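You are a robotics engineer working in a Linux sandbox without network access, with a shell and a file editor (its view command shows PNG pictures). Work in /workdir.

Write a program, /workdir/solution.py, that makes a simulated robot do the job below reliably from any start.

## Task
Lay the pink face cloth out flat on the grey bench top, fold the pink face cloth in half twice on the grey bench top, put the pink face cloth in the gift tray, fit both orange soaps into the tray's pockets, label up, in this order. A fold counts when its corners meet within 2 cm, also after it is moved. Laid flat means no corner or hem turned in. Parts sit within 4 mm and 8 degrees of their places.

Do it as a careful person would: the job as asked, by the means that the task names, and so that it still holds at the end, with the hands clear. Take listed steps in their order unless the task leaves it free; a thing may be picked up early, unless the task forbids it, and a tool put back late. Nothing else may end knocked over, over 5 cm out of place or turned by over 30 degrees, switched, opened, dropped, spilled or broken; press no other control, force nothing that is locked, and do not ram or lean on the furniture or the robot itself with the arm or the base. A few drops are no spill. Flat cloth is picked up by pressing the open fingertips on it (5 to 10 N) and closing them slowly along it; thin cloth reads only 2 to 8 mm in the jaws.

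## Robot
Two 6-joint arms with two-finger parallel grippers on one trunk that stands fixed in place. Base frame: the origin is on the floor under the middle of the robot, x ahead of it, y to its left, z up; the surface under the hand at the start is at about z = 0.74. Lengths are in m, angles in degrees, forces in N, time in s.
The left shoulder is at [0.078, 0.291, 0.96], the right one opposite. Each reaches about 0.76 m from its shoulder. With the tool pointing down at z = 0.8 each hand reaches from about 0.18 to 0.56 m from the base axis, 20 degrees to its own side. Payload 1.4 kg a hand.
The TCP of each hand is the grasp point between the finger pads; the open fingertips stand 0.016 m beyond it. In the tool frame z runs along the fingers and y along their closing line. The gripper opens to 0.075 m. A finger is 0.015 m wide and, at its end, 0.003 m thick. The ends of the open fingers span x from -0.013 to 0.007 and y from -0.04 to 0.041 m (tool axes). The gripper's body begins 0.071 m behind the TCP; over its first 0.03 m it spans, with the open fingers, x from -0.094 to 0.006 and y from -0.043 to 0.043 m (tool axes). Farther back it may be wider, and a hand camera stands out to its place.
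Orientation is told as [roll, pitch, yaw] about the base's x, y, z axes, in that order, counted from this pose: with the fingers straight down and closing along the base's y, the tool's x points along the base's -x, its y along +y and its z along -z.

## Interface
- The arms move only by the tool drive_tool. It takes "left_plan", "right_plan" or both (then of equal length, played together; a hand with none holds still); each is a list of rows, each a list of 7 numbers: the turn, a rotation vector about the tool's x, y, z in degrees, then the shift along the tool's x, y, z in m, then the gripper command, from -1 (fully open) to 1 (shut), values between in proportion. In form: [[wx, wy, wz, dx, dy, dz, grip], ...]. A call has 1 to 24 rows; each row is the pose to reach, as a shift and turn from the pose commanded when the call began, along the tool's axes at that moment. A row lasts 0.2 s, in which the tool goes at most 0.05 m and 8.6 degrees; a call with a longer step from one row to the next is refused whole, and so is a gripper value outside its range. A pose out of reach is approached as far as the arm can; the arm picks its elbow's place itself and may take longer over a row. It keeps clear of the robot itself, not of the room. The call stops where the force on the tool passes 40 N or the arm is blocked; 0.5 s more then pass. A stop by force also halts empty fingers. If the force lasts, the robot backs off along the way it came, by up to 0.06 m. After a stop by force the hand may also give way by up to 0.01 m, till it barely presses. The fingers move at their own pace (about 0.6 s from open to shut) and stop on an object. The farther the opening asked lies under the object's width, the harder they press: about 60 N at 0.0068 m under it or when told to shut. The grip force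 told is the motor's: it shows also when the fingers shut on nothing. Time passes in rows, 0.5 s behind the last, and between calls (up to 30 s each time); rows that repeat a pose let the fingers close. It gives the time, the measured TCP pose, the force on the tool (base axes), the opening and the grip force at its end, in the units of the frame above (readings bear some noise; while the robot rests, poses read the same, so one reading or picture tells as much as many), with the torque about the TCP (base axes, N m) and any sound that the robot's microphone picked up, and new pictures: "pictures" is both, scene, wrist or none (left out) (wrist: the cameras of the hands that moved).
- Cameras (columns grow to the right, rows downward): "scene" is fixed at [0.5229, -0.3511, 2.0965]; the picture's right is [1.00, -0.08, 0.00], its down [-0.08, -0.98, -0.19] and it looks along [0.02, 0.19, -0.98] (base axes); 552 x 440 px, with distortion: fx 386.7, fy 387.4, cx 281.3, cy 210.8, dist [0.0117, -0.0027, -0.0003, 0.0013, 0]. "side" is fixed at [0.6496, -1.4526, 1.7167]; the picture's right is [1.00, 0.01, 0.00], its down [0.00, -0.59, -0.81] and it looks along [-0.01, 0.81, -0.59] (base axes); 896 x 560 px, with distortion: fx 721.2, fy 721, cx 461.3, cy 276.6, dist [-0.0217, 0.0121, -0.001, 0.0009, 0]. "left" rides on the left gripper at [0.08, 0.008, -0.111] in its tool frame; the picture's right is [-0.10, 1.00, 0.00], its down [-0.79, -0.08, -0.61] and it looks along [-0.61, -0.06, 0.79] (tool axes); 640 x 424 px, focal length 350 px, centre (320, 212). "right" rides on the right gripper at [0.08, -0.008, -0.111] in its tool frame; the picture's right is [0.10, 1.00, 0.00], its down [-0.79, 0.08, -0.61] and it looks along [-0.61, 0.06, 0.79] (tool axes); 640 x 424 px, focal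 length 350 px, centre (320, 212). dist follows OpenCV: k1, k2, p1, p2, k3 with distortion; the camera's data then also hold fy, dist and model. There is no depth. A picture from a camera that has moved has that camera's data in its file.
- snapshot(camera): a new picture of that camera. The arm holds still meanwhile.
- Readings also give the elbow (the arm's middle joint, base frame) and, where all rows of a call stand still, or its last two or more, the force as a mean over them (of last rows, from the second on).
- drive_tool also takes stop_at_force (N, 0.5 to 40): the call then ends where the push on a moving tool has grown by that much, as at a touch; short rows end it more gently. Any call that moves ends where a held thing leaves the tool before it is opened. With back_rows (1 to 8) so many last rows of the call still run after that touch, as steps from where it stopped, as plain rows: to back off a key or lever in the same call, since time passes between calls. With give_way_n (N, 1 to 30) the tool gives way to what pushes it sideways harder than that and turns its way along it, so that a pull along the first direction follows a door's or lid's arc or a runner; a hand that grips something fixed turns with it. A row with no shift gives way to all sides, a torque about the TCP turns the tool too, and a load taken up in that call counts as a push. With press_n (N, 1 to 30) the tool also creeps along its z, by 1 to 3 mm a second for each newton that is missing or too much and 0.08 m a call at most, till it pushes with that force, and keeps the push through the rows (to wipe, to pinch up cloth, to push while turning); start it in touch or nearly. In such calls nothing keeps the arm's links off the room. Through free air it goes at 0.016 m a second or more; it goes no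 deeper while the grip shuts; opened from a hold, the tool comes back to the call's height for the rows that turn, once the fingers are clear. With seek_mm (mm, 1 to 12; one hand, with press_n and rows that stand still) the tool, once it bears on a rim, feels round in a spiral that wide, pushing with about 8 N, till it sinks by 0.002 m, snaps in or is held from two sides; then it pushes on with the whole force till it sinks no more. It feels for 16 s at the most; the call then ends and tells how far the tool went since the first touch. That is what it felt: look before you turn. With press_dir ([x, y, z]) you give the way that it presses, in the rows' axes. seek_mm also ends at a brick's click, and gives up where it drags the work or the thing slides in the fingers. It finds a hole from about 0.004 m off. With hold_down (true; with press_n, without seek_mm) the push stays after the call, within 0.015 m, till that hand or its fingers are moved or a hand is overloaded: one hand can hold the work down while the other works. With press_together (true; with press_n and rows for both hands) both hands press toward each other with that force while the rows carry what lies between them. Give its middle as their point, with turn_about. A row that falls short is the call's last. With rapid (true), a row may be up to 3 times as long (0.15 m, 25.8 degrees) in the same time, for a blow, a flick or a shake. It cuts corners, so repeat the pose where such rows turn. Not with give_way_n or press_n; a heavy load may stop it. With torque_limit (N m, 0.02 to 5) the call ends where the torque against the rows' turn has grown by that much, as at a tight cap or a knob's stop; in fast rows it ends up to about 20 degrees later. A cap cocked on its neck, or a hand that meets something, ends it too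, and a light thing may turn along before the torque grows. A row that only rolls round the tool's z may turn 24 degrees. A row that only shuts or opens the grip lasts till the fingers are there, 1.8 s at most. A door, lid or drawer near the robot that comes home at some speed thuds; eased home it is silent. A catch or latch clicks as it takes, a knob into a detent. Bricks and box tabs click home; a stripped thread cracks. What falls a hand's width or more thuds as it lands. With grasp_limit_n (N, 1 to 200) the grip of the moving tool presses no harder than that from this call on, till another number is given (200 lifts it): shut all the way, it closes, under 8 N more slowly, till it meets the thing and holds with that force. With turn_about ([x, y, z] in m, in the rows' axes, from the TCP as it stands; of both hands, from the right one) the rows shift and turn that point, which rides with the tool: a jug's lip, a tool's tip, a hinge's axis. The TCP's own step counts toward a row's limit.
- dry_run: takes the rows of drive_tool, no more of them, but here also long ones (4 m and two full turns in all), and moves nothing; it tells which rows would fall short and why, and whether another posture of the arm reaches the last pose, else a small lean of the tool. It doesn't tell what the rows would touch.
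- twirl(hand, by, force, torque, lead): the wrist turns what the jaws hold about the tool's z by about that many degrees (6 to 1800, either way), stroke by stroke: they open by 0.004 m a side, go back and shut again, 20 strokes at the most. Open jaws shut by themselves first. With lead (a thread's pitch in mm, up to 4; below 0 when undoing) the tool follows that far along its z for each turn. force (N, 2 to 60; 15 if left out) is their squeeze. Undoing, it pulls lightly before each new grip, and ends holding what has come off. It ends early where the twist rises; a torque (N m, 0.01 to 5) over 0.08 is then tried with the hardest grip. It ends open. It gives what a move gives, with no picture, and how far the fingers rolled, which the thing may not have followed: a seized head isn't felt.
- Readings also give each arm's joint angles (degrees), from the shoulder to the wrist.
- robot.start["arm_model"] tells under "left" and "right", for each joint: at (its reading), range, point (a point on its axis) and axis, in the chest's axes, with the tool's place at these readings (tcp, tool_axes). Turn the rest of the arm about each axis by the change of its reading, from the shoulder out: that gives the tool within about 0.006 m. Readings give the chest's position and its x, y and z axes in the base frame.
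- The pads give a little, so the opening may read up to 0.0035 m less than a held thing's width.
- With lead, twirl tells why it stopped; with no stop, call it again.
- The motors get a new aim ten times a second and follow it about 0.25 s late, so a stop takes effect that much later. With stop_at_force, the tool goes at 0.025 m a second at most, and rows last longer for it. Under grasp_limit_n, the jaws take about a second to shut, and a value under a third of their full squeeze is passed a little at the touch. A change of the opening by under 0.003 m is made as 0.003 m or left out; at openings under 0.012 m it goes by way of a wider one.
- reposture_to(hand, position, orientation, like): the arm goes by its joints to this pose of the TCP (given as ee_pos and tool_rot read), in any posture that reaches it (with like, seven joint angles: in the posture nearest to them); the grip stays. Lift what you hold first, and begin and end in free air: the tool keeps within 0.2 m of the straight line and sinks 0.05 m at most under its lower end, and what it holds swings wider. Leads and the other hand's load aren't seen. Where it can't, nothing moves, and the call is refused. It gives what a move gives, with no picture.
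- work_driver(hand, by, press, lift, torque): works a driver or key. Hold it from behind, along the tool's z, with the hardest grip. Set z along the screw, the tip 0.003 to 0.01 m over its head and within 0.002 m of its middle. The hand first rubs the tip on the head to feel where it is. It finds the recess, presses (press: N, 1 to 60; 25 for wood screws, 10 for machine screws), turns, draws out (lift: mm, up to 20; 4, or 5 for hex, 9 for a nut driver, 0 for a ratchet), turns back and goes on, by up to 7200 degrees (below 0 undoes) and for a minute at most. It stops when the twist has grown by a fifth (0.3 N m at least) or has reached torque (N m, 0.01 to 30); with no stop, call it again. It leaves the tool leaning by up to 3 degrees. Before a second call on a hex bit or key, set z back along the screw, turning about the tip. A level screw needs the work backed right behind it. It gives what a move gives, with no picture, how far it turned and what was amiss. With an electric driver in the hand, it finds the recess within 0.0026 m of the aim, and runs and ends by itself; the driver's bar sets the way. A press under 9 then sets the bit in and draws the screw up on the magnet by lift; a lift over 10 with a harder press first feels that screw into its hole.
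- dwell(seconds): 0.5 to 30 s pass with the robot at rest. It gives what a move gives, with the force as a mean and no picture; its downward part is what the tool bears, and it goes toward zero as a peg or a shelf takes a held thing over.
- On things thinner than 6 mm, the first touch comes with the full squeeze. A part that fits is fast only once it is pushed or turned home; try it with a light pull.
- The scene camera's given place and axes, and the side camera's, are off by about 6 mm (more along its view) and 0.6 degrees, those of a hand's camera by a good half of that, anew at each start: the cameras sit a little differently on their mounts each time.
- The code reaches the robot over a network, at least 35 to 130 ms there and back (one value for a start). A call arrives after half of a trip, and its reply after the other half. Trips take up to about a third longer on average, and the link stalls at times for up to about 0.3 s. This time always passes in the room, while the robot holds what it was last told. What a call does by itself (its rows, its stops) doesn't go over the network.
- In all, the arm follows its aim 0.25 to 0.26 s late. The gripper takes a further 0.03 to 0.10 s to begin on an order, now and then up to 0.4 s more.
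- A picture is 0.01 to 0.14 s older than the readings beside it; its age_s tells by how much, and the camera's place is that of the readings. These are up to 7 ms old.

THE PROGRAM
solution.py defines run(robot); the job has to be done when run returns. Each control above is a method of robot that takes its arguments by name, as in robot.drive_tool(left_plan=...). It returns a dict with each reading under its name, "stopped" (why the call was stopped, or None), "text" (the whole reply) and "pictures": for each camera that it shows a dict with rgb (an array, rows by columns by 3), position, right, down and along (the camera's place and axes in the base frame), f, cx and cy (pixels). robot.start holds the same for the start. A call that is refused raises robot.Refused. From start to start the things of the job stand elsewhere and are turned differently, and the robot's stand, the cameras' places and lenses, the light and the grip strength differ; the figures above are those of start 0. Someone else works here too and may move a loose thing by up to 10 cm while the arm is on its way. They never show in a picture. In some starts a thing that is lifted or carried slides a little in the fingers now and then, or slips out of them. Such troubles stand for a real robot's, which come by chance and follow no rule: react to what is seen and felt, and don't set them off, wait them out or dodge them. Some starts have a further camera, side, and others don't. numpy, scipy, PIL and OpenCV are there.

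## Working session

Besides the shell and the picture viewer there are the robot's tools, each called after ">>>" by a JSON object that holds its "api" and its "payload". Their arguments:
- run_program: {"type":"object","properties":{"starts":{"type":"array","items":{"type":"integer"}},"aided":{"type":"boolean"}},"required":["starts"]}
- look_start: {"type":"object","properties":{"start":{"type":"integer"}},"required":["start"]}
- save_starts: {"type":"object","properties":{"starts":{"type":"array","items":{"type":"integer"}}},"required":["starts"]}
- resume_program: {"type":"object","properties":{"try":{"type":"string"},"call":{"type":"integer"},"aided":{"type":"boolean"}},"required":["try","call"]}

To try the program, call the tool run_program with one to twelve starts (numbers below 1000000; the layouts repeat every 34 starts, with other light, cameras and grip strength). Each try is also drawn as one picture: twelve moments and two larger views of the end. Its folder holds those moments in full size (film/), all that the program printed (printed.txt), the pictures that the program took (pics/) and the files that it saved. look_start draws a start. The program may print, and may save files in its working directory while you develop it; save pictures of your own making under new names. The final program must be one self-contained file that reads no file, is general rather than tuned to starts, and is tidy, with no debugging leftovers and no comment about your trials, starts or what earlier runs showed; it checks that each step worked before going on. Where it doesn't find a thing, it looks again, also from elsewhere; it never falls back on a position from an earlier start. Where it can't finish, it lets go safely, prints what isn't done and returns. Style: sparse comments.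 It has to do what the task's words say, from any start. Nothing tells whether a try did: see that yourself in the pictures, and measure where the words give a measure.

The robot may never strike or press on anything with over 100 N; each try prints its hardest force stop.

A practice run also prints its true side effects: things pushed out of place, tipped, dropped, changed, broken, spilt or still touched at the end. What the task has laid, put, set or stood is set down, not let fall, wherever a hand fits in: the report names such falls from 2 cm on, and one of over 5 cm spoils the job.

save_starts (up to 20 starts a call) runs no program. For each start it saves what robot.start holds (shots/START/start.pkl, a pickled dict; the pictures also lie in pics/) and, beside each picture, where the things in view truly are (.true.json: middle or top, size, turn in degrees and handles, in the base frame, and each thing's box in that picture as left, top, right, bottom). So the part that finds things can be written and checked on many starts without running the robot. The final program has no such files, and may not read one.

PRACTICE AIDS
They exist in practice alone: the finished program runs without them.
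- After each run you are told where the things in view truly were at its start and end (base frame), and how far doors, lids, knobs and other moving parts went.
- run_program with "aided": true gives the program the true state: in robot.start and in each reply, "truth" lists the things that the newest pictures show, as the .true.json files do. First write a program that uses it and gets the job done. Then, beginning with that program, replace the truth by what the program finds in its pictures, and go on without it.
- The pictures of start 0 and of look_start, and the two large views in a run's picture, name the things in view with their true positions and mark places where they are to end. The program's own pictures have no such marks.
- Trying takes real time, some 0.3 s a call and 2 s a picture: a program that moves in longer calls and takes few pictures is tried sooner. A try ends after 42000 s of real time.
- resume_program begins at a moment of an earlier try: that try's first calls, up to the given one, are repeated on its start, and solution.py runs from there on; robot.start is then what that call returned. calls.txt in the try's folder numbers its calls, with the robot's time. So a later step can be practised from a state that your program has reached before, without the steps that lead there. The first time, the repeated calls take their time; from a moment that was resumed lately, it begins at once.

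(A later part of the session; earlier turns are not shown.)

```bash
cd /workdir; cat src/a_base.py; cat src/x26.py src/x14.py src/x15.py src/z_dev.py; cat keys.py
```

```text
"""Spread a face cloth, fold it twice, lay it in the gift tray and seat two soaps."""
import itertools
import math
import re

import cv2
import numpy as np
from scipy.optimize import least_squares
from scipy.spatial.transform import Rotation as Rot

BENCH = 0.74
TIP = 0.016
SPAN = 0.075
CLOTH = 0.265
SIGN = {'left': 1.0, 'right': -1.0}
HANDS = tuple(SIGN)
UP = np.array([0.0, 0.0, 1.0])
DOWN = np.diag([-1.0, 1.0, -1.0])


class Failed(Exception):
    """A step that did not work."""


# ---------------------------------------------------------------- geometry

def norm(v):
    return float(np.linalg.norm(v))


def unit(v):
    return np.asarray(v, float) / max(norm(v), 1e-9)


def bearing(v):
    return math.degrees(math.atan2(v[1], v[0]))


def heading(a):
    return np.array([math.cos(math.radians(a)), math.sin(math.radians(a))])


def left_of(v):
    return np.array([-v[1], v[0]])


def wrap(a, period=360):
    return (a + period / 2) % period - period / 2


def rx(a):
    c, s = math.cos(a), math.sin(a)
    return np.array([[1, 0, 0], [0, c, -s], [0, s, c]])


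def ry(a):
    c, s = math.cos(a), math.sin(a)
    return np.array([[c, 0, s], [0, 1, 0], [-s, 0, c]])


def rz(a):
    c, s = math.cos(a), math.sin(a)
    return np.array([[c, -s, 0], [s, c, 0], [0, 0, 1]])


def turn_of(vector):
    return cv2.Rodrigues(np.asarray(vector, float))[0]


def turn_between(a, b):
    return Rot.from_matrix(a.T @ b).as_rotvec()


def tool(yaw, pitch=0.0, roll=0.0):
    """Fingers down and closing across `yaw`; pitch points them along it, roll to its left."""
    return rz(math.radians(yaw)) @ rx(math.radians(roll)) @ ry(-math.radians(pitch)) @ DOWN


def over(xy, height, R):
    """TCP position that has the fingertips `height` above the bench at xy."""
    return np.array([xy[0], xy[1], BENCH + height]) - TIP * R[:, 2]


def tips(p, R):
    return p + TIP * R[:, 2]


# ---------------------------------------------------------------- arm model

UPPER, FORE, WRIST, BEND = 0.264, 0.2522, 0.0737, math.radians(13.76)
HAND = np.array([0.044, 0.0, 0.1666])
LIMITS = np.radians([[-144, 169], [-84, 114], [38, 171], [-82, 82], [7, 173], [-112, 112]])
STIFFNESS = np.array([80.0, 80.0, 80.0, 10.0, 10.0, 10.0])
FRICTION = np.radians([0.3, 1.2, 0.9, 0.65, 0.4, 0.55])
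# Spheres round the gripper, the wrist and the camera: tool x, y, z and radius.
BULK = np.array([[0, 0.03, 0, 0.012], [0, -0.03, 0, 0.012], [-0.02, 0.04, -0.09, 0.022],
                 [-0.02, -0.04, -0.09, 0.022], [-0.06, 0, -0.095, 0.045],
                 [-0.044, 0, -0.1666, 0.069], [0.09, 0, -0.111, 0.02]])
PLATFORM = np.array([0.175, 0.41, 0.865])


def base_of(hand):
    return np.array([0.06, 0.3 * SIGN[hand], 0.96])


def forward(hand, q):
    """TCP position, orientation and position Jacobian at joint angles q."""
    s = SIGN[hand]
    A = rz(-s * q[0])

    def link(a):
        return A[:, 0] * math.sin(a) + UP * math.cos(a)

    shoulder = base_of(hand) + 0.02 * A[:, 0]
    elbow = shoulder + UPPER * link(q[1])
    knuckle = elbow + FORE * link(q[1] + q[2] - BEND)
    pitch = q[1] + q[2] + q[3]
    wrist = knuckle + WRIST * link(pitch)
    B = A @ ry(pitch - math.pi)
    C = B @ rx(s * (q[4] - math.pi / 2))
    R = C @ rz(s * q[5]) @ DOWN
    p = wrist + R @ HAND
    axes = np.array([-s * UP, A[:, 1], A[:, 1], A[:, 1], s * B[:, 0], s * C[:, 2]])
    points = np.array([base_of(hand), shoulder, elbow, knuckle, wrist, wrist])
    return p, R, np.cross(axes, p - points).T


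def inverse(hand, p, R):
    s = SIGN[hand]
    w = p - R @ HAND - base_of(hand)
    azimuth = math.atan2(w[1], w[0])
    M = rz(-azimuth) @ R @ DOWN
    pitch = math.atan2(M[0, 2], M[2, 2]) + math.pi
    x = math.hypot(w[0], w[1]) - 0.02 - WRIST * math.sin(pitch)
    z = w[2] - WRIST * math.cos(pitch)
    k = (x * x + z * z - UPPER ** 2 - FORE ** 2) / (2 * UPPER * FORE)
    if abs(k) > 1:
        return None
    bend = math.acos(k)
    lift = math.atan2(x, z) - math.atan2(FORE * math.sin(bend), UPPER + FORE * k)
    side = math.asin(-max(-1.0, min(1.0, M[1, 2])))
    return np.array([-s * azimuth, lift, bend + BEND, pitch - lift - bend - BEND,
                     s * side + math.pi / 2, s * math.atan2(M[1, 0], M[1, 1])])


def reaches(hand, p, R):
    q = inverse(hand, p, R)
    if q is None or (q < LIMITS[:, 0]).any() or (q > LIMITS[:, 1]).any():
        return False
    centres = p + BULK[:, :3] @ R.T
    beyond = np.maximum(np.c_[centres[:, 0], abs(centres[:, 1]), centres[:, 2]] - PLATFORM, 0)
    post = np.linalg.norm(centres[:, :2] - base_of(hand)[:2], axis=1) - 0.06
    return bool((np.minimum(np.linalg.norm(beyond, axis=1), post) > BULK[:, 3]).all())


def gap_between(a, b):
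    """Free room between two grippers at poses a and b."""
    ca, cb = a[0] + BULK[:, :3] @ a[1].T, b[0] + BULK[:, :3] @ b[1].T
    return float((np.linalg.norm(ca[:, None] - cb, axis=2) - BULK[:, 3, None] - BULK[:, 3]).min())


def leaning(hand, xy, height, R):
    """The pose nearest to R with the fingertips at a place, leaning as far as the reach needs."""
    out = unit(np.asarray(xy) - base_of(hand)[:2])
    axis = np.array([out[1], -out[0], 0])
    for twist in (0, 10, -10, 20, -20, 35, -35):
        for tilt in [*range(0, 76, 2), *range(-2, -30, -2)]:
            Q = turn_of(axis * math.radians(tilt)) @ rz(math.radians(twist)) @ R
            if reaches(hand, over(xy, height, Q), Q):
                return over(xy, height, Q), Q
    raise Failed(f'the {hand} hand cannot reach [{xy[0]:.2f}, {xy[1]:.2f}]')


def grasps(hand, xy, wanted, slack=0):
    """Ways to set the fingertips down at xy, near one of the (yaw, roll) wanted: (cost, orientation)."""
    found = []
    margin = 0.012 * unit(np.asarray(xy) - base_of(hand)[:2])
    for rank, (yaw, roll) in enumerate(wanted):
        for off in range(-slack, slack + 1, 10 if slack > 20 else 5):
            for pitch in range(-32, 37, 4):
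                R = tool(yaw + off, pitch, roll)
                if all(reaches(hand, over(xy + k * margin, z, R), R) for k, z in ((-0.5, -0.02), (1, 0), (1, 0.04))):
                    found.append((abs(off) + 0.7 * abs(pitch) + 12 * rank, R))
    return sorted(found, key=lambda f: f[0])


def across(direction):
    """Both ways of closing the fingers across a direction."""
    return [(bearing(direction), 0), (bearing(direction) + 180, 0)]


def along(inward, lean):
    """Both ways of closing the fingers along a direction, pointing into it by `lean`."""
    return [(bearing(inward) - 90, lean), (bearing(inward) + 90, -lean)]


def yaw_of(R):
    return bearing(R[:, 1]) - 90


def swivel(self, outline):
    rig, hand = self.rig, 'left'
    quad, u, v = self.frame_of(outline)
    centre = quad.mean(0)
    at, yaw, spin = centre + 0.012 * u, bearing(u) - 65, 90 - bearing(u)
    to = self.place(0.07, (centre - self.near) @ left_of(self.ahead)) + 0.012 * left_of(self.ahead)
    turns = self.steady(hand, (at, yaw, 0), (to, yaw + spin, 0))
    spot = Spot(at, centre, turns[0]); spot.radius = 0.06
    if self.hover(quad, {hand: spot}, 0.055, 4):
        self.carry({hand: [(at, 0.012)]}, {hand: turns[0]}, 0.01)
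        self.carry({hand: [(at, 0.009)]}, {hand: turns[0]}, push=VAR['pushs'], hold=1, pictures='wrist'); dev_state('pressed',u,v)
        self.carry({hand: [(to, 0.009)]}, {hand: turns[1]}, 0.01, push=VAR['pushs'], hold=1, pictures='wrist')
        self.carry({hand: [(to, 0.009), (to, 0.04)]}, {hand: turns[1]}, 0.015)
    self.let_go([hand])
def spine_stow(self, outline):
    log('STOW')
    rig, hand = self.rig, 'right'
    quad, u, v = self.frame_of(outline)
    bite = VAR['d3']
    edge = quad[0] + VAR['s3'] * unit(quad[1] - quad[0]); at = edge + bite * u
    azimuth = bearing(self.tray[0] - base_of(hand)) - 30

    def landing(tray, at):
        trail, overhang = heading(azimuth + wrap(bearing(tray[1][:, 0]) - azimuth, 90)), quad.mean(0) - at
        return points_of(tray, BED)[:2] - (overhang @ u + VAR['back3']) * trail - (overhang @ v) * left_of(trail), trail

    end, trail = landing(self.tray, at)
    poses = (at, bearing(v), 0), (at - 0.03 * u, bearing(v), -8), (at, bearing(v), -40), (end, bearing(trail) + 90, -40)
    turns = self.steady(hand, *poses, least=0) or self.steady(hand, *poses[:3])
    if not turns:
        raise Failed('the folded cloth is out of reach')
    log('  pitch', round(math.degrees(math.asin(-turns[0][2, 0]))), 'trail', bearing(trail))
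    spot = Spot(at, edge, turns[0], u, VAR['step3']); spot.radius = 0.05; VAR['most'] = 0.64

    def down(tray, stops):
        end, trail = landing(tray, spot.at)
        return ({hand: [(end + x * trail, *rest) for x, *rest in stops]},
                {hand: rz(math.radians(bearing(trail) - bearing(u))) @ spot.stop(0, 0)[3]})

    rig.travel({hand: self.paths(*down(self.tray, [(0.02, 0.1)]))[hand][0][:2]}, 0.06, hold=1, pictures='wrist')
    shift = np.r_[self.shift[hand], 0]
    seen = sight_tray(rig.hand_view(hand), (self.tray[0] + shift, self.tray[1]))
    log('  tray', None if seen is None else (seen[0] - self.tray[0] - shift) * 1000); DBG.clear()
    if self.pinch(quad, {hand: spot}, min(bite + 0.026, SPAN), 4, True, push=VAR['push3']):
        tray = self.tray if seen is None else (seen[0] - np.r_[self.shift[hand], 0], seen[1])
        rig.stay([hand], pictures='wrist')
        dev_gaps('held', u, v)
        if (self.carry({hand: [(spot.at + 0.005 * u, 0.05), (spot.at + 0.03 * u, 0.11), (spot.at + 0.04 * u, 0.175)]},
                       {hand: spot.stop(0, 0)[3]}, pictures='wrist') and not dev_gaps('up', u, v)
                and self.carry(*down(tray, [(VAR['down'][0][0], 0.175)]), 0.025, hold=1, pictures='wrist')):
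            end, trail = landing(tray, spot.at); VAR['uv'] = trail, left_of(trail); dev_gaps('over', *VAR['uv'])
            for stop in VAR['down']:
                self.carry(*down(tray, [stop]), 0.014, pictures='wrist'); dev_gaps('down', *VAR['uv'])
            pin = Spot(end, None, rz(math.radians(bearing(trail) - bearing(u))) @ spot.R, trail, VAR['unstep3'])
            pin.trim, width = spot.trim, bite + 0.01
            dev_show(rig, hand, 'low')
            self.unroll({hand: pin}, VAR['low3'], width, lambda w: 0.0, VAR['unpush'])
    self.let_go([hand], 0.05)
def main(robot):
    dev_reply(robot.start); defaults()
    VAR.update(d3=0.04, s3=0.055, back3=0.0, unstep3=0.01, low3=0.01, pushs=5.0, down=[(0.155,0.14),(0.11,0.128),(0.075,0.11),(0.045,0.085),(0.02,0.055),(0.0,0.022)])
    rig=Rig(robot); dev_resync(rig); job=Cloth(rig)
    o=job.look(); q,u,v=job.frame_of(o)
    oc=np.array(TRUTH['pink face cloth']['own_corners']); A,B,C,D=np.argsort(oc[:,2]); VAR['pairs']=dict(left=(C,D),right=(B,A)); VAR['order']=[C,B,A,D]; dev_state('fold2',v*-1,u)
    swivel(job,o); o=job.look(); q,u,v=job.frame_of(o); dev_state('swivel',u,v); log('frame',bearing(u),q.mean(0))
    spine_stow(job,o); o=job.look(); dev_state('stow',*VAR['uv']); log('off centre',np.array(VAR['uv'])@(o.centre-points_of(job.tray,BED)[:2]),'area',o.area/CLOTH**2); dev_side(rig)

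def defaults():
    VAR.update(k=1, attempts=10, corner=15, soap_attempts=5, looks=5, feel=4.0, bias={1:0.001,2:0.001,4:-0.003}, low1=0, low2=0.013, unstep=0.009, unpush=1.5, post=0.01,
               o=-0.0105, past=-0.0035, skew=-0.002, slide=0.115, top=0.145, topx=-0.04, push1=6.0, step1=0.003, most=0.72, d1=0.027, s1=0.022, least=14, h1=0.024, shut=0.0012,
               lay=((0.06, [(0.045, 0.018), (0.028, 0.004)]), (0.03, [(0.008, 0)]), (0.02, [(0, 0)]), (0.02, [(-0.001, 0)]), (0.02, [(-0.001, 0)])), d2=0.034, s2=0.05, step2=0.006, least2=0, h2=0.03, out2=20, past2=-0.002, u2=0.002, push2=8.0,
               d3=0.046, step3=0.012, out3=35, back3=-0.005, s3=0.045, push3=8.0, down=[(0.06,0.15),(0.055,0.105),(0.035,0.07),(0.012,0.046),(0.002,0.032)], unstep3=0.006, low3=0.013)
def views(job, targets, u, v, tag, slopes):
    for slope in slopes:
        goals={h:job.outlook(h,xy,way,slope,0.17) for h,(xy,way) in targets.items()}; goals={h:g for h,g in goals.items() if g}
        if goals and job.rig.travel(goals,SPAN,hold=1,pictures='wrist'): dev_state(f'{tag}{slope}',u,v)
        else: log('  no view',tag,slope)
def after_stow(job):
    o=job.look(); a=bearing(job.tray[0]-base_of('right'))+35; w=heading(a+wrap(bearing(job.tray[1][:,0])-a,90)); dev_state('stow',-left_of(w),w)
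    d=o.centre-points_of(job.tray,BED)[:2]; q=o.quad(); log('off centre',(d@-left_of(w)).round(3),(d@w).round(3),round(wrap(bearing(q[1]-q[0])-bearing(w),90)),'area',round(o.area/CLOTH**2,3)); return o,norm(d),w
def run(robot):
    try: main(robot)
    except Exception: log('  | EXC',traceback.format_exc()[-600:])
STARTS=[2,3,12,19,22,26,5,9,10,8,4,33]
def main(robot):
    dev_reply(robot.start); n=which(robot); i=STARTS.index(n) if n in STARTS else 0; defaults()
    V=dict(low1=[0,0.008][i%2]); VAR.update(V); log('VAR',V)
    rig=Rig(robot); job=Cloth(rig)
    for _ in range(2):
        VAR['pairs']=None
        o=job.spread(); q,u,v=job.frame_of(o)
        job.first_fold(o); o=job.look()
        if o.area<0.58*CLOTH**2: break
    else: return
    q,u,v=job.frame_of(o); dev_state('fold1',u,v)
    views(job,dict(left=(q[3],-v),right=(q[2],v)),u,v,'strip',(35,55)); rig.park(['right'])
    for _ in range(2):
        job.second_fold(o); o=job.look(); dev_state('fold2',u,v)
        if o.area<0.34*CLOTH**2: break
    else: return
    q,u,v=job.frame_of(o)
    views(job,dict(right=(q[2],v)),u,v,'pack',(30,46,60))
    job.stow(o); o,_,w=after_stow(job); q=o.quad(); c=q[np.argmax(q@(-left_of(w)-w))]
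    views(job,{'right':(c,w)},-left_of(w),w,'tray',(38,55))
    if i%3==1 or n==22: Soaps(rig).fill()
    rig.park()
import time, traceback
np.set_printoptions(precision=3, suppress=True, linewidth=220)
LOG = open('log.txt', 'w'); T0 = time.time(); TRUTH = {}; NOW = [0]; VAR = {}
def log(*a): print(*a, file=LOG, flush=True)
def dev_reply(r):
    NOW[0] = r.get('time_s', NOW[0])
    soaps = []
    for t in r.get('truth') or []:
        TRUTH[t['name']] = t
        if 'guest soap' in t['name']: soaps.append(t)
    if soaps: TRUTH['soaps'] = soaps
    extra = [l for l in r['text'].split('\n') if l.startswith(('stopped', 'left hand', 'right hand', 'sound', 'heard'))]
    if extra: log('  |', str(extra)[:230])
def dev_show(rig, hands, tag):
    for h in ([hands] if isinstance(hands, str) else hands):
        p, R = rig.pose(h); L = rig.reply
        log(f"  {tag:7s} t={L['time_s']:.0f} {h[0]} p={p} e={((p - rig.arms[h].goal[0]) * 1000).round(1)} rot={np.round(L[h + '_tool_rot'])} F={np.round(L.get(h + '_mean force', L[h + '_wrist_force']))} w={L[h + '_width']} ff={L[h + '_finger_force']}")
def dev_side(rig):
    try: dev_reply(rig.robot.snapshot(camera='side'))
    except Exception: pass
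def dev_outline(o):
    c = TRUTH.get('pink face cloth'); s = ''
    if c:
        oc = np.array(c['own_corners']); s = f"open={c['lies_open']} top={c['top_z']} oc={oc.round(3).tolist()}"
    log(f"LOOK t={NOW[0]:.0f}/{time.time() - T0:.0f} area={o.area / CLOTH ** 2:.2f} angles={[round(k.angle) for k in o.corners]} {s}")
def dev_gaps(tag, u, v):
    c = TRUTH.get('pink face cloth')
    if not c: return
    oc = np.array(c['own_corners']); B = np.array([u, v])
    log('GAPS', tag, ' '.join(f"{i}-{j}:{((B @ (oc[i, :2] - oc[j, :2])) * 1000).round().astype(int).tolist()}" for i, j in ((1, 0), (2, 3), (0, 3), (1, 2))), 'z', ((oc[:, 2] - BENCH) * 1000).round().astype(int).tolist(), 'max', round(1000 * max(norm(a[:2] - b[:2]) for a in oc for b in oc)))
def which(robot):
    k = np.array(robot.start['pictures']['scene']['position'])
    return min(KEYS, key=lambda i: np.linalg.norm(KEYS[i] - k))

def dev_pose(pose): return f"{(pose[0] * 1000).round(1)} {Rot.from_matrix(pose[1]).as_euler('xyz', degrees=True).round(1)}".replace('  ', ' ')
def dev_misfit():
    t = TRUTH.get('wooden gift tray')
    if not t: return ''
    tray = level_pose(t['centre'], 0.772, t['yaw'])
    fits = [(misfit(level_pose(s['centre'], s['centre'][2], s['yaw']), tray, k), s['tilt']) for s in TRUTH.get('soaps', []) for k in (0, 1)]
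    return ' '.join(f"true {(f[0][0] * 1000).round(1)} {f[0][1]:.0f} {f[1]}" for f in fits if norm(f[0][0][:2]) < 0.04) + f" tray {t['centre'][:2]} {t['yaw']}"

def dev_resync(rig):
    for h in HANDS:
        R = tool(55 * SIGN[h]); p = over((0.21, 0.53 * SIGN[h]), 0.17, R)
        rig.reply = rig.robot.reposture_to(hand=h, position=p.tolist(), orientation=Rot.from_matrix(R @ DOWN).as_euler('xyz', degrees=True).tolist())
        rig.arms[h].sent = rig.arms[h].goal = (p, R)
def true_pairs(u, v):
    """fold 1: {hand: top - bottom}"""
    oc = np.array(TRUTH['pink face cloth']['own_corners']); k = np.argsort(-oc[:, :2] @ v); out = {}
    for h, pair in zip(HANDS, (k[:2], k[2:])):
        b, t = pair[np.argsort(oc[pair, 2])]; out[h] = (t, b)
    return out
def dev_state(tag, u, v):
    c = TRUTH['pink face cloth']; oc = np.array(c['own_corners']); B = np.array([u, v]); P = VAR.get('pairs')
    if not P: return
    r = lambda a: np.round(np.asarray(a) * 1000).astype(int).tolist()
    A, Bq, C, D = P['right'][1], P['right'][0], P['left'][0], P['left'][1]
    d = lambda i, j: r(B @ (oc[i, :2] - oc[j, :2]))
    far = norm(oc[A, :2] - oc[D, :2]) > 0.15
    log('ST', tag, f"B-A{d(Bq, A)} C-D{d(C, D)}" if far else f"B{d(Bq, A)} C{d(C, A)} D{d(D, A)} max={round(1000 * max(norm(a[:2] - b[:2]) for a in oc for b in oc))}",
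        'z', r(oc[[A, Bq, C, D], 2] - BENCH), 'A', r(B @ oc[A, :2]), *(['D', r(B @ oc[D, :2])] if far else []), 'top', r(c['top_z'] - BENCH), f't={NOW[0]:.0f}')
    SHOTS.append((NOW[0], tag, oc[[A, Bq, C, D]].tolist())); __import__('json').dump(SHOTS, open('shots.json', 'w'))
SHOTS = []
dev_gaps = dev_state
def dev_track(tag, job, u, v):
    """own corners (ordered as at the flat look) and fingertips, in u, v"""
    oc = np.array(TRUTH['pink face cloth']['own_corners'])[VAR['order']]; B = np.array([u, v])
    r = lambda a: np.round(np.asarray(a) * 1000).astype(int).tolist()
    f = lambda p: r(np.r_[B @ p[:2], p[2] - BENCH])
    log('TR', tag, 'L tip', f(tips(*job.rig.pose('left'))), 'C', f(oc[0]), 'D', f(oc[3]), 'sh', r(B @ job.shift['left']), '| R tip', f(tips(*job.rig.pose('right'))), 'B', f(oc[1]), 'A', f(oc[2]), 'sh', r(B @ job.shift['right']), 'top', r(TRUTH['pink face cloth']['top_z'] - BENCH))
def dev_order(quad):
    oc = np.array(TRUTH['pink face cloth']['own_corners'])[:, :2]
    VAR['order'] = k = [int(np.argmin(np.linalg.norm((oc - oc.mean(0)) - (q - quad.mean(0)), axis=1))) for q in quad]
    VAR['pairs'] = dict(left=(k[0], k[3]), right=(k[1], k[2]))
def dev_bite(job, spots, u, v):
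    job.rig.stay(HANDS, pictures='wrist'); dev_reply(job.rig.robot.snapshot(camera='scene')); dev_track('pinch', job, u, v)
    oc = np.array(TRUTH['pink face cloth']['own_corners'])[VAR['order']]
    log('BITE', *[f"{h[0]} gauged {(s.at - s.mark) @ u * 1000:.0f} true {265 - (oc[j, :2] - oc[i, :2]) @ u * 1000:.0f}" for (h, s), (i, j) in zip(spots.items(), ((0, 3), (1, 2)))])
KEYS= {0: [0.5229, -0.3511, 2.0965], 1: [0.714, -0.3639, 2.1057], 2: [0.797, -0.1178, 2.093], 3: [0.4942, 0.3049, 2.0258], 4: [0.6223, -0.3479, 2.1127], 5: [0.4034, -0.0348, 2.1077], 6: [0.5946, 0.2754, 2.0359], 7: [0.5277, 0.2607, 2.0621], 8: [0.7397, -0.2101, 2.1163], 9: [0.6429, -0.1826, 2.1044], 10: [0.7607, 0.1437, 2.0873], 11: [0.8035, 0.1129, 2.0745], 12: [0.7441, -0.4067, 2.0466], 13: [0.3264, -0.0575, 2.0821], 14: [0.7221, 0.1651, 2.0787], 15: [0.4911, -0.2925, 2.0989], 16: [0.6945, -0.3607, 2.138], 17: [0.5243, -0.3061, 2.1474], 18: [0.1679, 0.4354, 2.1281], 19: [0.8094, 0.187, 2.0704], 20: [0.43, -0.2379, 2.1285], 21: [0.7866, 0.2136, 2.0382], 22: [0.6829, 0.2871, 2.0397], 23: [0.7053, 0.2442, 2.0534], 24: [0.7151, 0.3512, 2.0177], 25: [0.1763, 0.2641, 2.0189], 26: [0.6223, 0.2111, 2.0816], 27: [0.5901, 0.2713, 2.0471], 28: [0.7445, -0.4944, 2.0152], 29: [0.3325, 0.0525, 2.1316], 30: [0.454, 0.0749, 2.1238], 31: [0.2004, -0.1664, 2.0695], 32: [0.5699, -0.2863, 2.107], 33: [0.4721, 0.2937, 2.0472]}
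```

```bash
cd /workdir; cat src/b_vision.py src/d_things.py
```

```text
# ---------------------------------------------------------------- pictures

# Corners of a finger in the tool frame, y counted outward from its pad.
FINGER = np.array([[0.008, 0, 0.016], [0.008, 0.003, 0.016], [-0.013, 0, 0.016], [-0.013, 0.003, 0.016],
                   [0.007, 0.025, -0.05], [0.007, -0.001, -0.05], [-0.05, -0.001, -0.05],
                   [-0.04, 0.028, -0.05], [0.007, 0.025, -0.075]])
HOUSING = np.array([[x, y, z] for x in (0.006, -0.09) for y in (-0.046, 0.046) for z in (-0.056, -0.1)])


class View:
    """A picture with its camera, and its colours as measured against the grey bench."""

    def __init__(self, picture):
        self.rgb = np.asarray(picture['rgb'], np.float32)
        self.at = np.array(picture['position'], float)
        u, _, vt = np.linalg.svd([picture['right'], picture['down'], picture['along']])
        self.axes = u @ vt
        self.K = np.array([[picture['f'], 0, picture['cx']],
                           [0, picture.get('fy') or picture['f'], picture['cy']], [0, 0, 1.0]])
        self.dist = np.array(np.zeros(5) if picture.get('dist') is None else picture['dist'], float)
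        self.seen = np.ones(self.rgb.shape[:2], np.uint8)
        self.grey = None

    def pixels(self, points):
        c = (np.asarray(points, float) - self.at) @ self.axes.T
        depth = np.maximum(c[..., 2], 1e-3)
        x, y = c[..., 0] / depth, c[..., 1] / depth
        k1, k2, p1, p2, k3 = self.dist
        r2 = np.minimum(x * x + y * y, 2.0)
        g = 1 + r2 * (k1 + r2 * (k2 + r2 * k3))
        x, y = x * g + 2 * p1 * x * y + p2 * (r2 + 2 * x * x), y * g + p1 * (r2 + 2 * y * y) + 2 * p2 * x * y
        return np.stack([self.K[0, 0] * x + self.K[0, 2], self.K[1, 1] * y + self.K[1, 2]], -1)

    def hide(self, points):
        hull = cv2.convexHull(self.pixels(points).astype(np.int32))
        cv2.fillConvexPoly(self.seen, hull, 0)
        cv2.polylines(self.seen, [hull], True, 0, 4)

    def hide_gripper(self, p, R, width):
        for part in [HOUSING] + [(FINGER + [0, width / 2, 0]) * [1, s, 1] for s in (1, -1)]:
            self.hide(p + part @ R.T)

    def hide_pink(self):
        r, g, b = cv2.split(cv2.blur(self.rgb, (5, 5)) / self.grey)
        pink = (r > 1.1 * g) & (g - b < 0.03 * g + 0.4 * (r - g))
        pink = cv2.morphologyEx(pink.astype(np.uint8), cv2.MORPH_OPEN, np.ones((7, 7), np.uint8))
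        self.seen[cv2.dilate(pink, np.ones((9, 9), np.uint8)) > 0] = 0

    def mount_error(self, p, R, width):
        """How far the camera sits from its given place, in tool axes, going by the fingertips."""
        ends = p + np.array([[0.007, s * (width / 2 + 0.0016), TIP] for s in (1, -1)]) @ R.T
        grey = cv2.GaussianBlur(self.rgb.mean(2), (0, 0), 0.8)
        found = []
        for u, v in self.pixels(ends).astype(int):
            window = grey[v - 30:v + 40, u - 32:u + 33]
            dark, bright = np.percentile(window, (4, 60))
            labels = cv2.connectedComponents((window < (dark + bright) / 2).astype(np.uint8))[1]
            rows, columns = np.nonzero(labels == np.bincount(labels[-1], minlength=2)[1:].argmax() + 1)
            if bright < 1.6 * dark or not len(rows) or rows.min() < 3:
                return None
            end = columns[rows < rows.min() + 3]
            if np.ptp(end) > 14:
                return None
            found.append([u - 32 + end.mean(), v - 30 + rows.min() - 0.5])
        fit = least_squares(lambda d: (self.pixels(ends - R @ d) - found).ravel(), np.zeros(3), x_scale=0.001)
        return fit.x if abs(fit.fun).max() < 4 and norm(fit.x) < 0.015 else None

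    def balance(self, region=None):
        """Take the commonest nearly colourless tone as the bench's grey."""
        rgb = cv2.blur(self.rgb, (5, 5))
        use = (self.seen > 0) if region is None else region
        px = rgb[use & (rgb.max(2) < 250) & (rgb.min(2) > 45)][::3]
        ab = np.log(px[:, [0, 2]] / px[:, 1:2])
        plain = (ab[:, 0] < 0.12) & (abs(ab[:, 1] + 0.03) < 0.18) & (ab[:, 0] > -0.22)
        self.grey = np.median(px[plain], 0) if plain.sum() > 200 else np.full(3, 160.0)


class Patch:
    """A view redrawn from straight above on a level plane; columns run along x, rows along y."""

    def __init__(self, view, low, high, res, z=BENCH + 0.003):
        self.low, self.res = np.array(low, float), res
        xs, ys = np.meshgrid(np.arange(low[0], high[0], res), np.arange(low[1], high[1], res))
        uv = view.pixels(np.stack([xs, ys, np.full_like(xs, z)], -1)).astype(np.float32)
        rgb = cv2.remap(view.rgb, uv, None, cv2.INTER_LINEAR, borderMode=cv2.BORDER_REPLICATE)
        self.seen = cv2.remap(view.seen, uv, None, cv2.INTER_NEAREST) > 0
        self.xy = np.stack([xs, ys], -1)
        rgb = cv2.GaussianBlur(rgb, (0, 0), 0.8)
        self.glare = rgb[..., 0] > 249
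        rgb = rgb * (view.grey[1] / view.grey)
        self.light = rgb[..., 1] / view.grey[1]
        self.red = (rgb[..., 0] - rgb[..., 1]) / (rgb[..., 1] + 12)
        self.yellow = (rgb[..., 1] - rgb[..., 2]) / (rgb[..., 1] + 12)
        self.rgb = rgb  #DEV

    def place(self, px):
        return self.low + np.asarray(px, float) * self.res

    def pink(self):
        level = np.where(self.yellow < 0.03 + 0.4 * self.red, self.red, 0).astype(np.float32)
        size = int(0.03 / self.res) | 1
        smooth = cv2.blur(level, (size // 5 | 1, size // 5 | 1))
        peak = cv2.dilate(smooth, np.ones((size, size), np.uint8))
        # The cloth is the first thing to be overexposed, and then loses its colour.
        mask = (level > np.clip(0.5 * peak, 0.06, 0.17)) | (self.glare & (self.yellow < 0.09))
        mask &= self.seen & (self.light > 0.2)
        return cv2.morphologyEx(mask.astype(np.uint8), cv2.MORPH_OPEN, np.ones((3, 3), np.uint8))

    def wood(self):
        return ramp(self.yellow, 0.08, 0.18) * ramp(self.red, -0.08, -0.02) * self.seen

    def mean_over(self, level, yaw, *boxes):
        """At each place, the mean level in boxes (x, y, half length, half width) turned by yaw."""
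        half = int(max(math.hypot(abs(x) + a, abs(y) + b) for x, y, a, b in boxes) / self.res) + 2
        xy = np.stack(np.meshgrid(*[np.arange(-half, half + 1) * self.res] * 2), -1)
        u, v = xy @ heading(yaw), xy @ heading(yaw + 90)
        kernel = sum(np.clip(0.5 + np.minimum(a - abs(u - x), b - abs(v - y)) / self.res, 0, 1)
                     for x, y, a, b in boxes)
        return cv2.filter2D(level.astype(np.float32), -1, kernel / kernel.sum(), borderType=cv2.BORDER_CONSTANT)


def ramp(level, start, end):
    return np.clip((level - start) / (end - start), 0, 1)


def fit_line(points):
    middle = points.mean(0)
    return middle, np.linalg.svd(points - middle, full_matrices=False)[2][0]


def crossing(a, b):
    return a[0] + a[1] * np.linalg.solve(np.c_[a[1], -b[1]], b[0] - a[0])[0]


class Corner:
    def __init__(self, index, xy, inward, angle):
        self.index, self.xy, self.inward, self.angle = index, xy, inward, angle


class Outline:
    """The cloth's silhouette: points 2 mm apart, anticlockwise, and its corners."""

    STEP = 0.002

    def __init__(self, points):
        if cv2.contourArea(points.astype(np.float32), True) < 0:
            points = points[::-1]
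        points = sum(np.roll(points, k, 0) for k in range(-2, 3)) / 5
        ring = np.vstack([points, points[:1]])
        run = np.r_[0, np.cumsum(np.linalg.norm(np.diff(ring, axis=0), axis=1))]
        at = np.arange(0, run[-1], self.STEP)
        self.points = np.c_[np.interp(at, run, ring[:, 0]), np.interp(at, run, ring[:, 1])]
        m = cv2.moments((self.points * 1000).astype(np.float32))
        self.area = m['m00'] / 1e6
        self.centre = np.array([m['m10'], m['m01']]) / m['m00'] / 1000
        self.corners = self.find_corners()

    def stretch(self, a, b):
        return self.points[np.arange(a, b + 1) % len(self.points)]

    def find_corners(self):
        pts = self.points
        ahead = np.roll(pts, -14, 0) - np.roll(pts, -3, 0)
        behind = np.roll(pts, 3, 0) - np.roll(pts, 14, 0)
        bend = wrap(np.degrees(np.arctan2(ahead[:, 1], ahead[:, 0]) - np.arctan2(behind[:, 1], behind[:, 0])))
        bend = sum(np.roll(bend, k) for k in range(-3, 4)) / 7
        peak = np.max([np.roll(bend, k) for k in range(-12, 13)], 0)
        corners = []
        for i in np.flatnonzero((bend >= peak) & (bend > 38)):
            inward = unit(unit(ahead[i]) - unit(behind[i]))
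            near = self.stretch(i - 6, i + 6)
            k = int(np.argmin(near @ inward))
            corners.append(Corner(i + k - 6, near[k], inward, 180 - bend[i]))
        return corners

    def between(self, a, b):
        return self.stretch(a.index, a.index + (b.index - a.index) % len(self.points))

    def bulge(self, a, b):
        """How far the outline strays from the straight line from corner a on to corner b."""
        return float(abs((self.between(a, b) - a.xy) @ left_of(unit(b.xy - a.xy))).max())

    def quad(self):
        """The four crossings of the sides of the enclosing rectangle, each side fitted by itself."""
        box = cv2.boxPoints(cv2.minAreaRect((self.points * 1000).astype(np.float32))) / 1000
        if cv2.contourArea(box.astype(np.float32), True) < 0:
            box = box[::-1]
        ends = [int(np.argmin(np.linalg.norm(self.points - c, axis=1))) for c in box]
        lines = []
        for a, b in zip(ends, ends[1:] + ends[:1]):
            side = self.stretch(a, a + (b - a) % len(self.points))
            lines.append(fit_line(side[len(side) // 10:len(side) - len(side) // 10]))
        return np.array([crossing(lines[i - 1], lines[i]) for i in range(4)])

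    def is_like(self, other):
        return np.linalg.norm(self.points[::5, None] - other.points, axis=2).min(1).mean() < 0.005

    def is_flat(self):
        if self.area < 0.955 * CLOTH ** 2:
            return False
        quad = self.quad()
        sides = np.linalg.norm(quad - np.roll(quad, 1, 0), axis=1)
        cut = max(np.linalg.norm(self.points - c, axis=1).min() for c in quad)
        return sides.min() > 0.955 * CLOTH and cut < 0.011


def find_cloth(view):
    patch = Patch(view, (0.05, -0.85), (1.0, 0.95), 0.0015)
    mask = cv2.morphologyEx(patch.pink(), cv2.MORPH_CLOSE, np.ones((3, 3), np.uint8))
    contours = cv2.findContours(mask, cv2.RETR_EXTERNAL, cv2.CHAIN_APPROX_NONE)[0]
    best, most = None, 0.03
    for contour in contours:
        if 0.006 < cv2.contourArea(contour) * patch.res ** 2 < 1.4 * CLOTH ** 2:
            inside = cv2.drawContours(np.zeros_like(mask), [contour], 0, 1, -1) > 0
            pinkness = np.percentile(patch.red[inside] - patch.yellow[inside], 80)
            if pinkness > most:
                best, most = contour, pinkness
    return None if best is None else Outline(patch.place(best[:, 0]))


def match_outline(view, points, xy, radius, search, z):
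    """Where a hand camera sees the stretch of the outline round xy: the shift, or None."""
    res, half = 0.001, 1.5 * radius + search
    patch = Patch(view, xy - half, xy + half, res, BENCH + z)
    sample = np.where(patch.seen, 2.0 * patch.pink() - 1, 0)
    pad = int(search / res)
    drawn = np.zeros(np.add(sample.shape, 2 * pad), np.uint8)
    cv2.fillPoly(drawn, [np.round(((points - patch.low) / res + pad) * 8).astype(np.int32)], 1, shift=3)
    drawn = 2 * drawn.astype(np.float32) - 1
    shifts = (pad - np.stack(np.meshgrid(np.arange(2 * pad + 1), np.arange(2 * pad + 1)), -1)) * res
    shift = np.zeros(2)
    for spread in (max(radius, 0.8 * search), radius, radius):
        weight = np.exp(-((patch.xy - xy - shift) ** 2).sum(-1) / (2 * spread ** 2)) * patch.seen
        if (weight * (sample > 0)).sum() < 0.03 * weight.sum():
            return None
        score = cv2.matchTemplate(drawn, (sample * weight / weight.sum()).astype(np.float32), cv2.TM_CCORR)
        best = np.unravel_index(np.argmax(score - 0.015 * (shifts ** 2).sum(-1) / search ** 2), score.shape)
        shift = shifts[best]
    DBG['match'] = round(float(score[best]), 2)  #DEV
    return shift if score[best] > 0.7 and abs(shift).max() < search else None



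# ---------------------------------------------------------------- the tray and the soaps

# The tray's frame lies at the middle of its rim, x toward the pockets; a soap's at its centre, x lengthwise.
TRAY = np.array([0.134, 0.103, 0.032])
WALL, DIVIDER = 0.006, 0.069
BED = np.array([-0.031, 0, -0.027])
POCKETS = np.array([[0.1, 0.0462, -0.003], [0.1, -0.0462, -0.003]])
LIP, POCKET_DEPTH = np.array([0.022, 0.0277, 0]), 0.008
SOAP, ROUND, BAND = np.array([0.026, 0.02, 0.01]), 0.0018, 0.0143
CUBE = np.array([[x, y, z] for x in (1, -1) for y in (1, -1) for z in (1, -1)])
BRIGHT, WARM, WOODEN = np.array([[0.4, 0.4, 0.4], [1, 0, -1], [1, 1, -1]])


def level_pose(xy, z, yaw):
    return np.array([xy[0], xy[1], z]), rz(math.radians(yaw))


def points_of(pose, points):
    return pose[0] + np.asarray(points, float) @ pose[1].T


def within(frame, pose):
    """A pose as told in another's frame."""
    return frame[1].T @ (pose[0] - frame[0]), frame[1].T @ pose[1]


def carried(frame, pose):
    return frame[0] + frame[1] @ pose[0], frame[1] @ pose[1]


def tray_edges():
    """Edges as (start, end, the way across them, the colour that is lost on crossing)."""
    x, y = TRAY[:2] - WALL / 2
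    bars = [((-x, y, 0), (x, y, 0)), ((x, y, 0), (x, -y, 0)), ((x, -y, 0), (-x, -y, 0)),
            ((-x, -y, 0), (-x, y, 0)), ((DIVIDER, y, 0), (DIVIDER, -y, 0))]
    edges = []
    for a, b in np.array(bars):
        run = unit(b - a) * WALL
        for out in (np.cross(run, UP), np.cross(UP, run)):
            edges.append((a + run + out / 2, b - run + out / 2, out, WOODEN))
    for pocket, side in itertools.product(POCKETS, ((1, 0, 0), (-1, 0, 0), (0, 1, 0), (0, -1, 0))):
        middle, run = pocket + side * LIP, 0.9 * np.cross(side, UP) * LIP
        edges.append((middle - run, middle + run, -np.array(side), BRIGHT))
    return edges


def soap_edges(eye):
    """The edges of a soap that are seen from `eye`, a point in its frame."""
    x, y, z = np.eye(3)
    core, edges = SOAP - ROUND, []
    faces = [s * axis for axis in (z, y, x) for s in (1, -1)]
    shown = [face @ eye > abs(face) @ SOAP + 0.05 * norm(eye) for face in faces]
    for i, face in enumerate(faces):
        for j, other in enumerate(faces):
            if not shown[i] or face @ other or shown[j] and i > 0:
                continue
            run, axis = np.cross(face, other), (face + other) * core
            out = unit(face + other) if shown[j] else unit(np.cross(run, eye - axis))
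            middle, end = axis + ROUND * out * np.sign(out @ (face + other)), abs(run) @ core
            spans = [(-end, -BAND - 0.001), (BAND + 0.001, end)] if run @ x else [(-end, end)]
            if shown[j]:
                spans = [(0.002 - BAND, BAND - 0.002)] if run @ x else spans
            edges += [(middle + a * run, middle + b * run, other, BRIGHT if shown[j] else WARM) for a, b in spans]
        if shown[i] and not face @ x:
            run = np.cross(face, x) * core
            edges += [(face * SOAP + s * BAND * x - run, face * SOAP + s * BAND * x + run, -s * x, WARM)
                      for s in (1, -1)]
    return edges


def fit_edges(view, edges, pose, doubt, step, blurs):
    """Pull a pose, known to `doubt` (shifts, turns), onto the picture's edges: (share of them found, pose)."""
    rows = [(a + f * (b - a), unit(b - a), unit(out), colour) for a, b, out, colour in edges
            for f in np.linspace(0, 1, int(norm(b - a) / step) + 2)]
    points, tangents, outs, colours = map(np.array, zip(*rows))
    image = cv2.GaussianBlur(view.rgb / view.grey.astype(np.float32), (0, 0), 0.7)
    prior = np.diag(1 / np.r_[doubt[:3], np.radians(doubt[3:])] ** 2)
    x = np.zeros(6)

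    def moved(x):
        return pose[0] + x[:3], turn_of(x[3:]) @ pose[1]

    def project(x, offset=0):
        return view.pixels(points_of(moved(x), points + offset))

    def drops(at, normal, offsets):
        uv = (at[:, None] + offsets[:, None] * normal[:, None]).astype(np.float32)
        gap = (1.2 * normal[:, None]).astype(np.float32)
        before, after = (cv2.remap(image, uv + s * gap, None, cv2.INTER_LINEAR) for s in (-1, 1))
        seen = np.minimum(*(cv2.remap(view.seen, uv + 2 * s * gap, None, cv2.INTER_NEAREST) for s in (-1, 1)))
        return np.maximum(((before - after) * colours[:, None]).sum(-1), 0) * seen, seen

    for blur in blurs:
        at = project(x)
        normal = (project(x, 1e-3 * tangents) - at)[:, ::-1] * [1, -1]
        normal *= np.sign((normal * (project(x, 1e-3 * outs) - at)).sum(1, keepdims=True))
        normal /= np.linalg.norm(normal, axis=1, keepdims=True) + 1e-9
        offsets = np.arange(-2 * blur - 1, 2 * blur + 1.1, 0.5)
        pull = drops(at, normal, offsets)[0] ** 3 * np.exp(-0.5 * (offsets / blur) ** 2)
        shift = pull @ offsets / (pull.sum(1) + 1e-9)
        weight = np.minimum(np.cbrt(pull.max(1)) / 0.15, 1) ** 2 / (blur ** 2 + 2 * shift ** 2) / 4
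        J = np.stack([((project(x + d) - at) * normal).sum(1) / 1e-4 for d in 1e-4 * np.eye(6)], 1)
        x += np.linalg.solve(J.T * weight @ J + prior, J.T @ (weight * shift) * 1.3 - prior @ x)
    drop, seen = drops(project(x), normal, np.zeros(1))
    return float(np.minimum(drop / 0.12, 1).sum() / max(seen.sum(), 0.25 * len(seen))), moved(x)


def fit_tray(view, pose, doubt, blurs=(8, 6, 5, 4, 3, 3, 2, 2, 1.5, 1.5, 1.5)):
    return fit_edges(view, tray_edges(), pose, doubt, 0.003, blurs)


def fit_soap(view, pose, doubt, blurs=(8, 6, 5, 4, 3, 3, 2, 2)):
    for stage in (blurs, (2, 1.5, 1.5, 1.5)):
        edges = soap_edges(pose[1].T @ (view.at - pose[0]))
        if not edges:
            return 0.0, pose
        score, pose = fit_edges(view, edges, pose, doubt, 0.0012, stage)
    return score, pose


def best_of(fits):
    return max(fits, key=lambda fit: fit[0])


def rough_tray(view, low, high, yaws):
    """The place and yaw, but for a half turn, at which the tray's outline best fits the wood in view."""
    patch = Patch(view, low, high, 0.004, BENCH + 0.02)
    wood, (a, b) = (2 * patch.wood() - 1) * patch.seen * (1 - patch.pink()), TRAY[:2]
    margin = [(s * (a + 0.02), 0, 0.015, b) for s in (1, -1)] + [(0, s * (b + 0.02), a, 0.015) for s in (1, -1)]
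    scores = np.array([patch.mean_over(wood, yaw, (0, 0, a, b)) - 0.5 * patch.mean_over(wood, yaw, *margin)
                       for yaw in yaws])
    k, row, column = np.unravel_index(scores.argmax(), scores.shape)
    DBG['rough'] = round(float(scores.max()), 2)  #DEV
    return (patch.xy[row, column], yaws[k]) if scores.max() > 0.2 else None


def find_tray(view):
    """The tray's pose in a fixed camera's picture, or None."""
    rough = rough_tray(view, (0.05, -0.85), (1.0, 0.75), np.arange(0, 180, 5))
    if rough is None:
        return None
    score, pose = best_of(fit_tray(view, level_pose(rough[0], BENCH + TRAY[2], rough[1] + flip),
                                   (0.02, 0.02, 0.005, 0.3, 0.3, 5), (4, 3, 3, 2, 2, 1.5, 1.5))
                          for flip in (0, 180))
    DBG['tray'] = DBG['rough'], score  #DEV
    return pose if score > 0.35 else None


def sight_tray(view, guess):
    """The tray's full pose in a hand camera's picture, or None."""
    doubt = (0.02, 0.02, 0.012, 4, 4, 5)
    fits = [fit_tray(view, guess, doubt)]
    if fits[0][0] < 0.85:
        rough = rough_tray(view, guess[0][:2] - 0.3, guess[0][:2] + 0.3,
                           bearing(guess[1][:, 0]) + np.arange(-30, 31, 5))
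        for dx, dy in [(0, 0), (1, 0), (-1, 0), (0, 1), (0, -1), (1, 1), (1, -1), (-1, 1), (-1, -1)] if rough else []:
            start = level_pose(rough[0] + 0.011 * np.array([dx, dy]), BENCH + TRAY[2], rough[1])
            fits.append(fit_tray(view, start, doubt, (14, 12, 10, 8, 8, 6, 6, 5, 4, 3, 3, 2, 2, 1.5, 1.5)))
    score, pose = best_of(fits)
    DBG['tray'] = [round(f[0], 2) for f in fits]  #DEV
    return pose if score > 0.62 else None


def sight_soap(view, guess, spread=0.008):
    """The full pose of a soap that lies about at `guess`, or None."""
    doubt = (0.01, 0.01, 0.008, 4, 4, 10)
    offsets = [(0, 0, 0), (1, 0, 0), (-1, 0, 0), (0, 1, 0), (0, -1, 0), (0, 0, 1), (0, 0, -1)]
    fits = [fit_soap(view, (guess[0] + spread * np.array(offset), guess[1]), doubt) for offset in offsets]
    score, pose = best_of(fits)
    DBG['soap'] = [round(f[0], 2) for f in fits]  #DEV
    return pose if score > 0.6 else None


def find_soaps(view, low=(0.1, -0.7), high=(0.78, 0.6), z=BENCH + 0.014):
    """Rough poses of the soaps that lie label up, the clearest first."""
    patch = Patch(view, low, high, 0.002, z + SOAP[2])
    orange = ramp(patch.red + patch.yellow, 0, 0.9) * patch.seen
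    green = ramp(patch.red, 0, -0.4) * (patch.yellow > -0.02) * patch.seen
    middle, half, yaws, scores = (SOAP[0] + BAND) / 2, (SOAP[0] - BAND) / 2, np.arange(0, 180, 10), []
    for yaw in yaws:
        ends = np.minimum(*(patch.mean_over(orange, yaw, (s * middle, 0, half, SOAP[1])) for s in (1, -1)))
        band = patch.mean_over(orange, yaw, (0, 0, BAND - 0.003, SOAP[1]))
        stripe = np.maximum(*(patch.mean_over(green, yaw, (0, s * 0.015, 0.012, 0.005)) for s in (1, -1)))
        scores.append(np.maximum(ends - band, 0) * (0.25 + ramp(stripe, 0.02, 0.3)))
    scores = np.array(scores)
    best, found = scores.max(0), []
    while best.max() > max(0.08, 0.25 * scores.max()) and len(found) < 2:
        spot = np.unravel_index(best.argmax(), best.shape)
        DBG.setdefault('soaps', []).append(round(float(best.max()), 2))  #DEV
        found.append(level_pose(patch.xy[spot], z, yaws[scores[:, spot[0], spot[1]].argmax()]))
        best[np.linalg.norm(patch.xy - patch.xy[spot], axis=2) < 0.055] = 0
    DBG.setdefault('soaps', []).append(round(float(best.max()), 2))  #DEV
    return found


DBG = {}  #DEV
```

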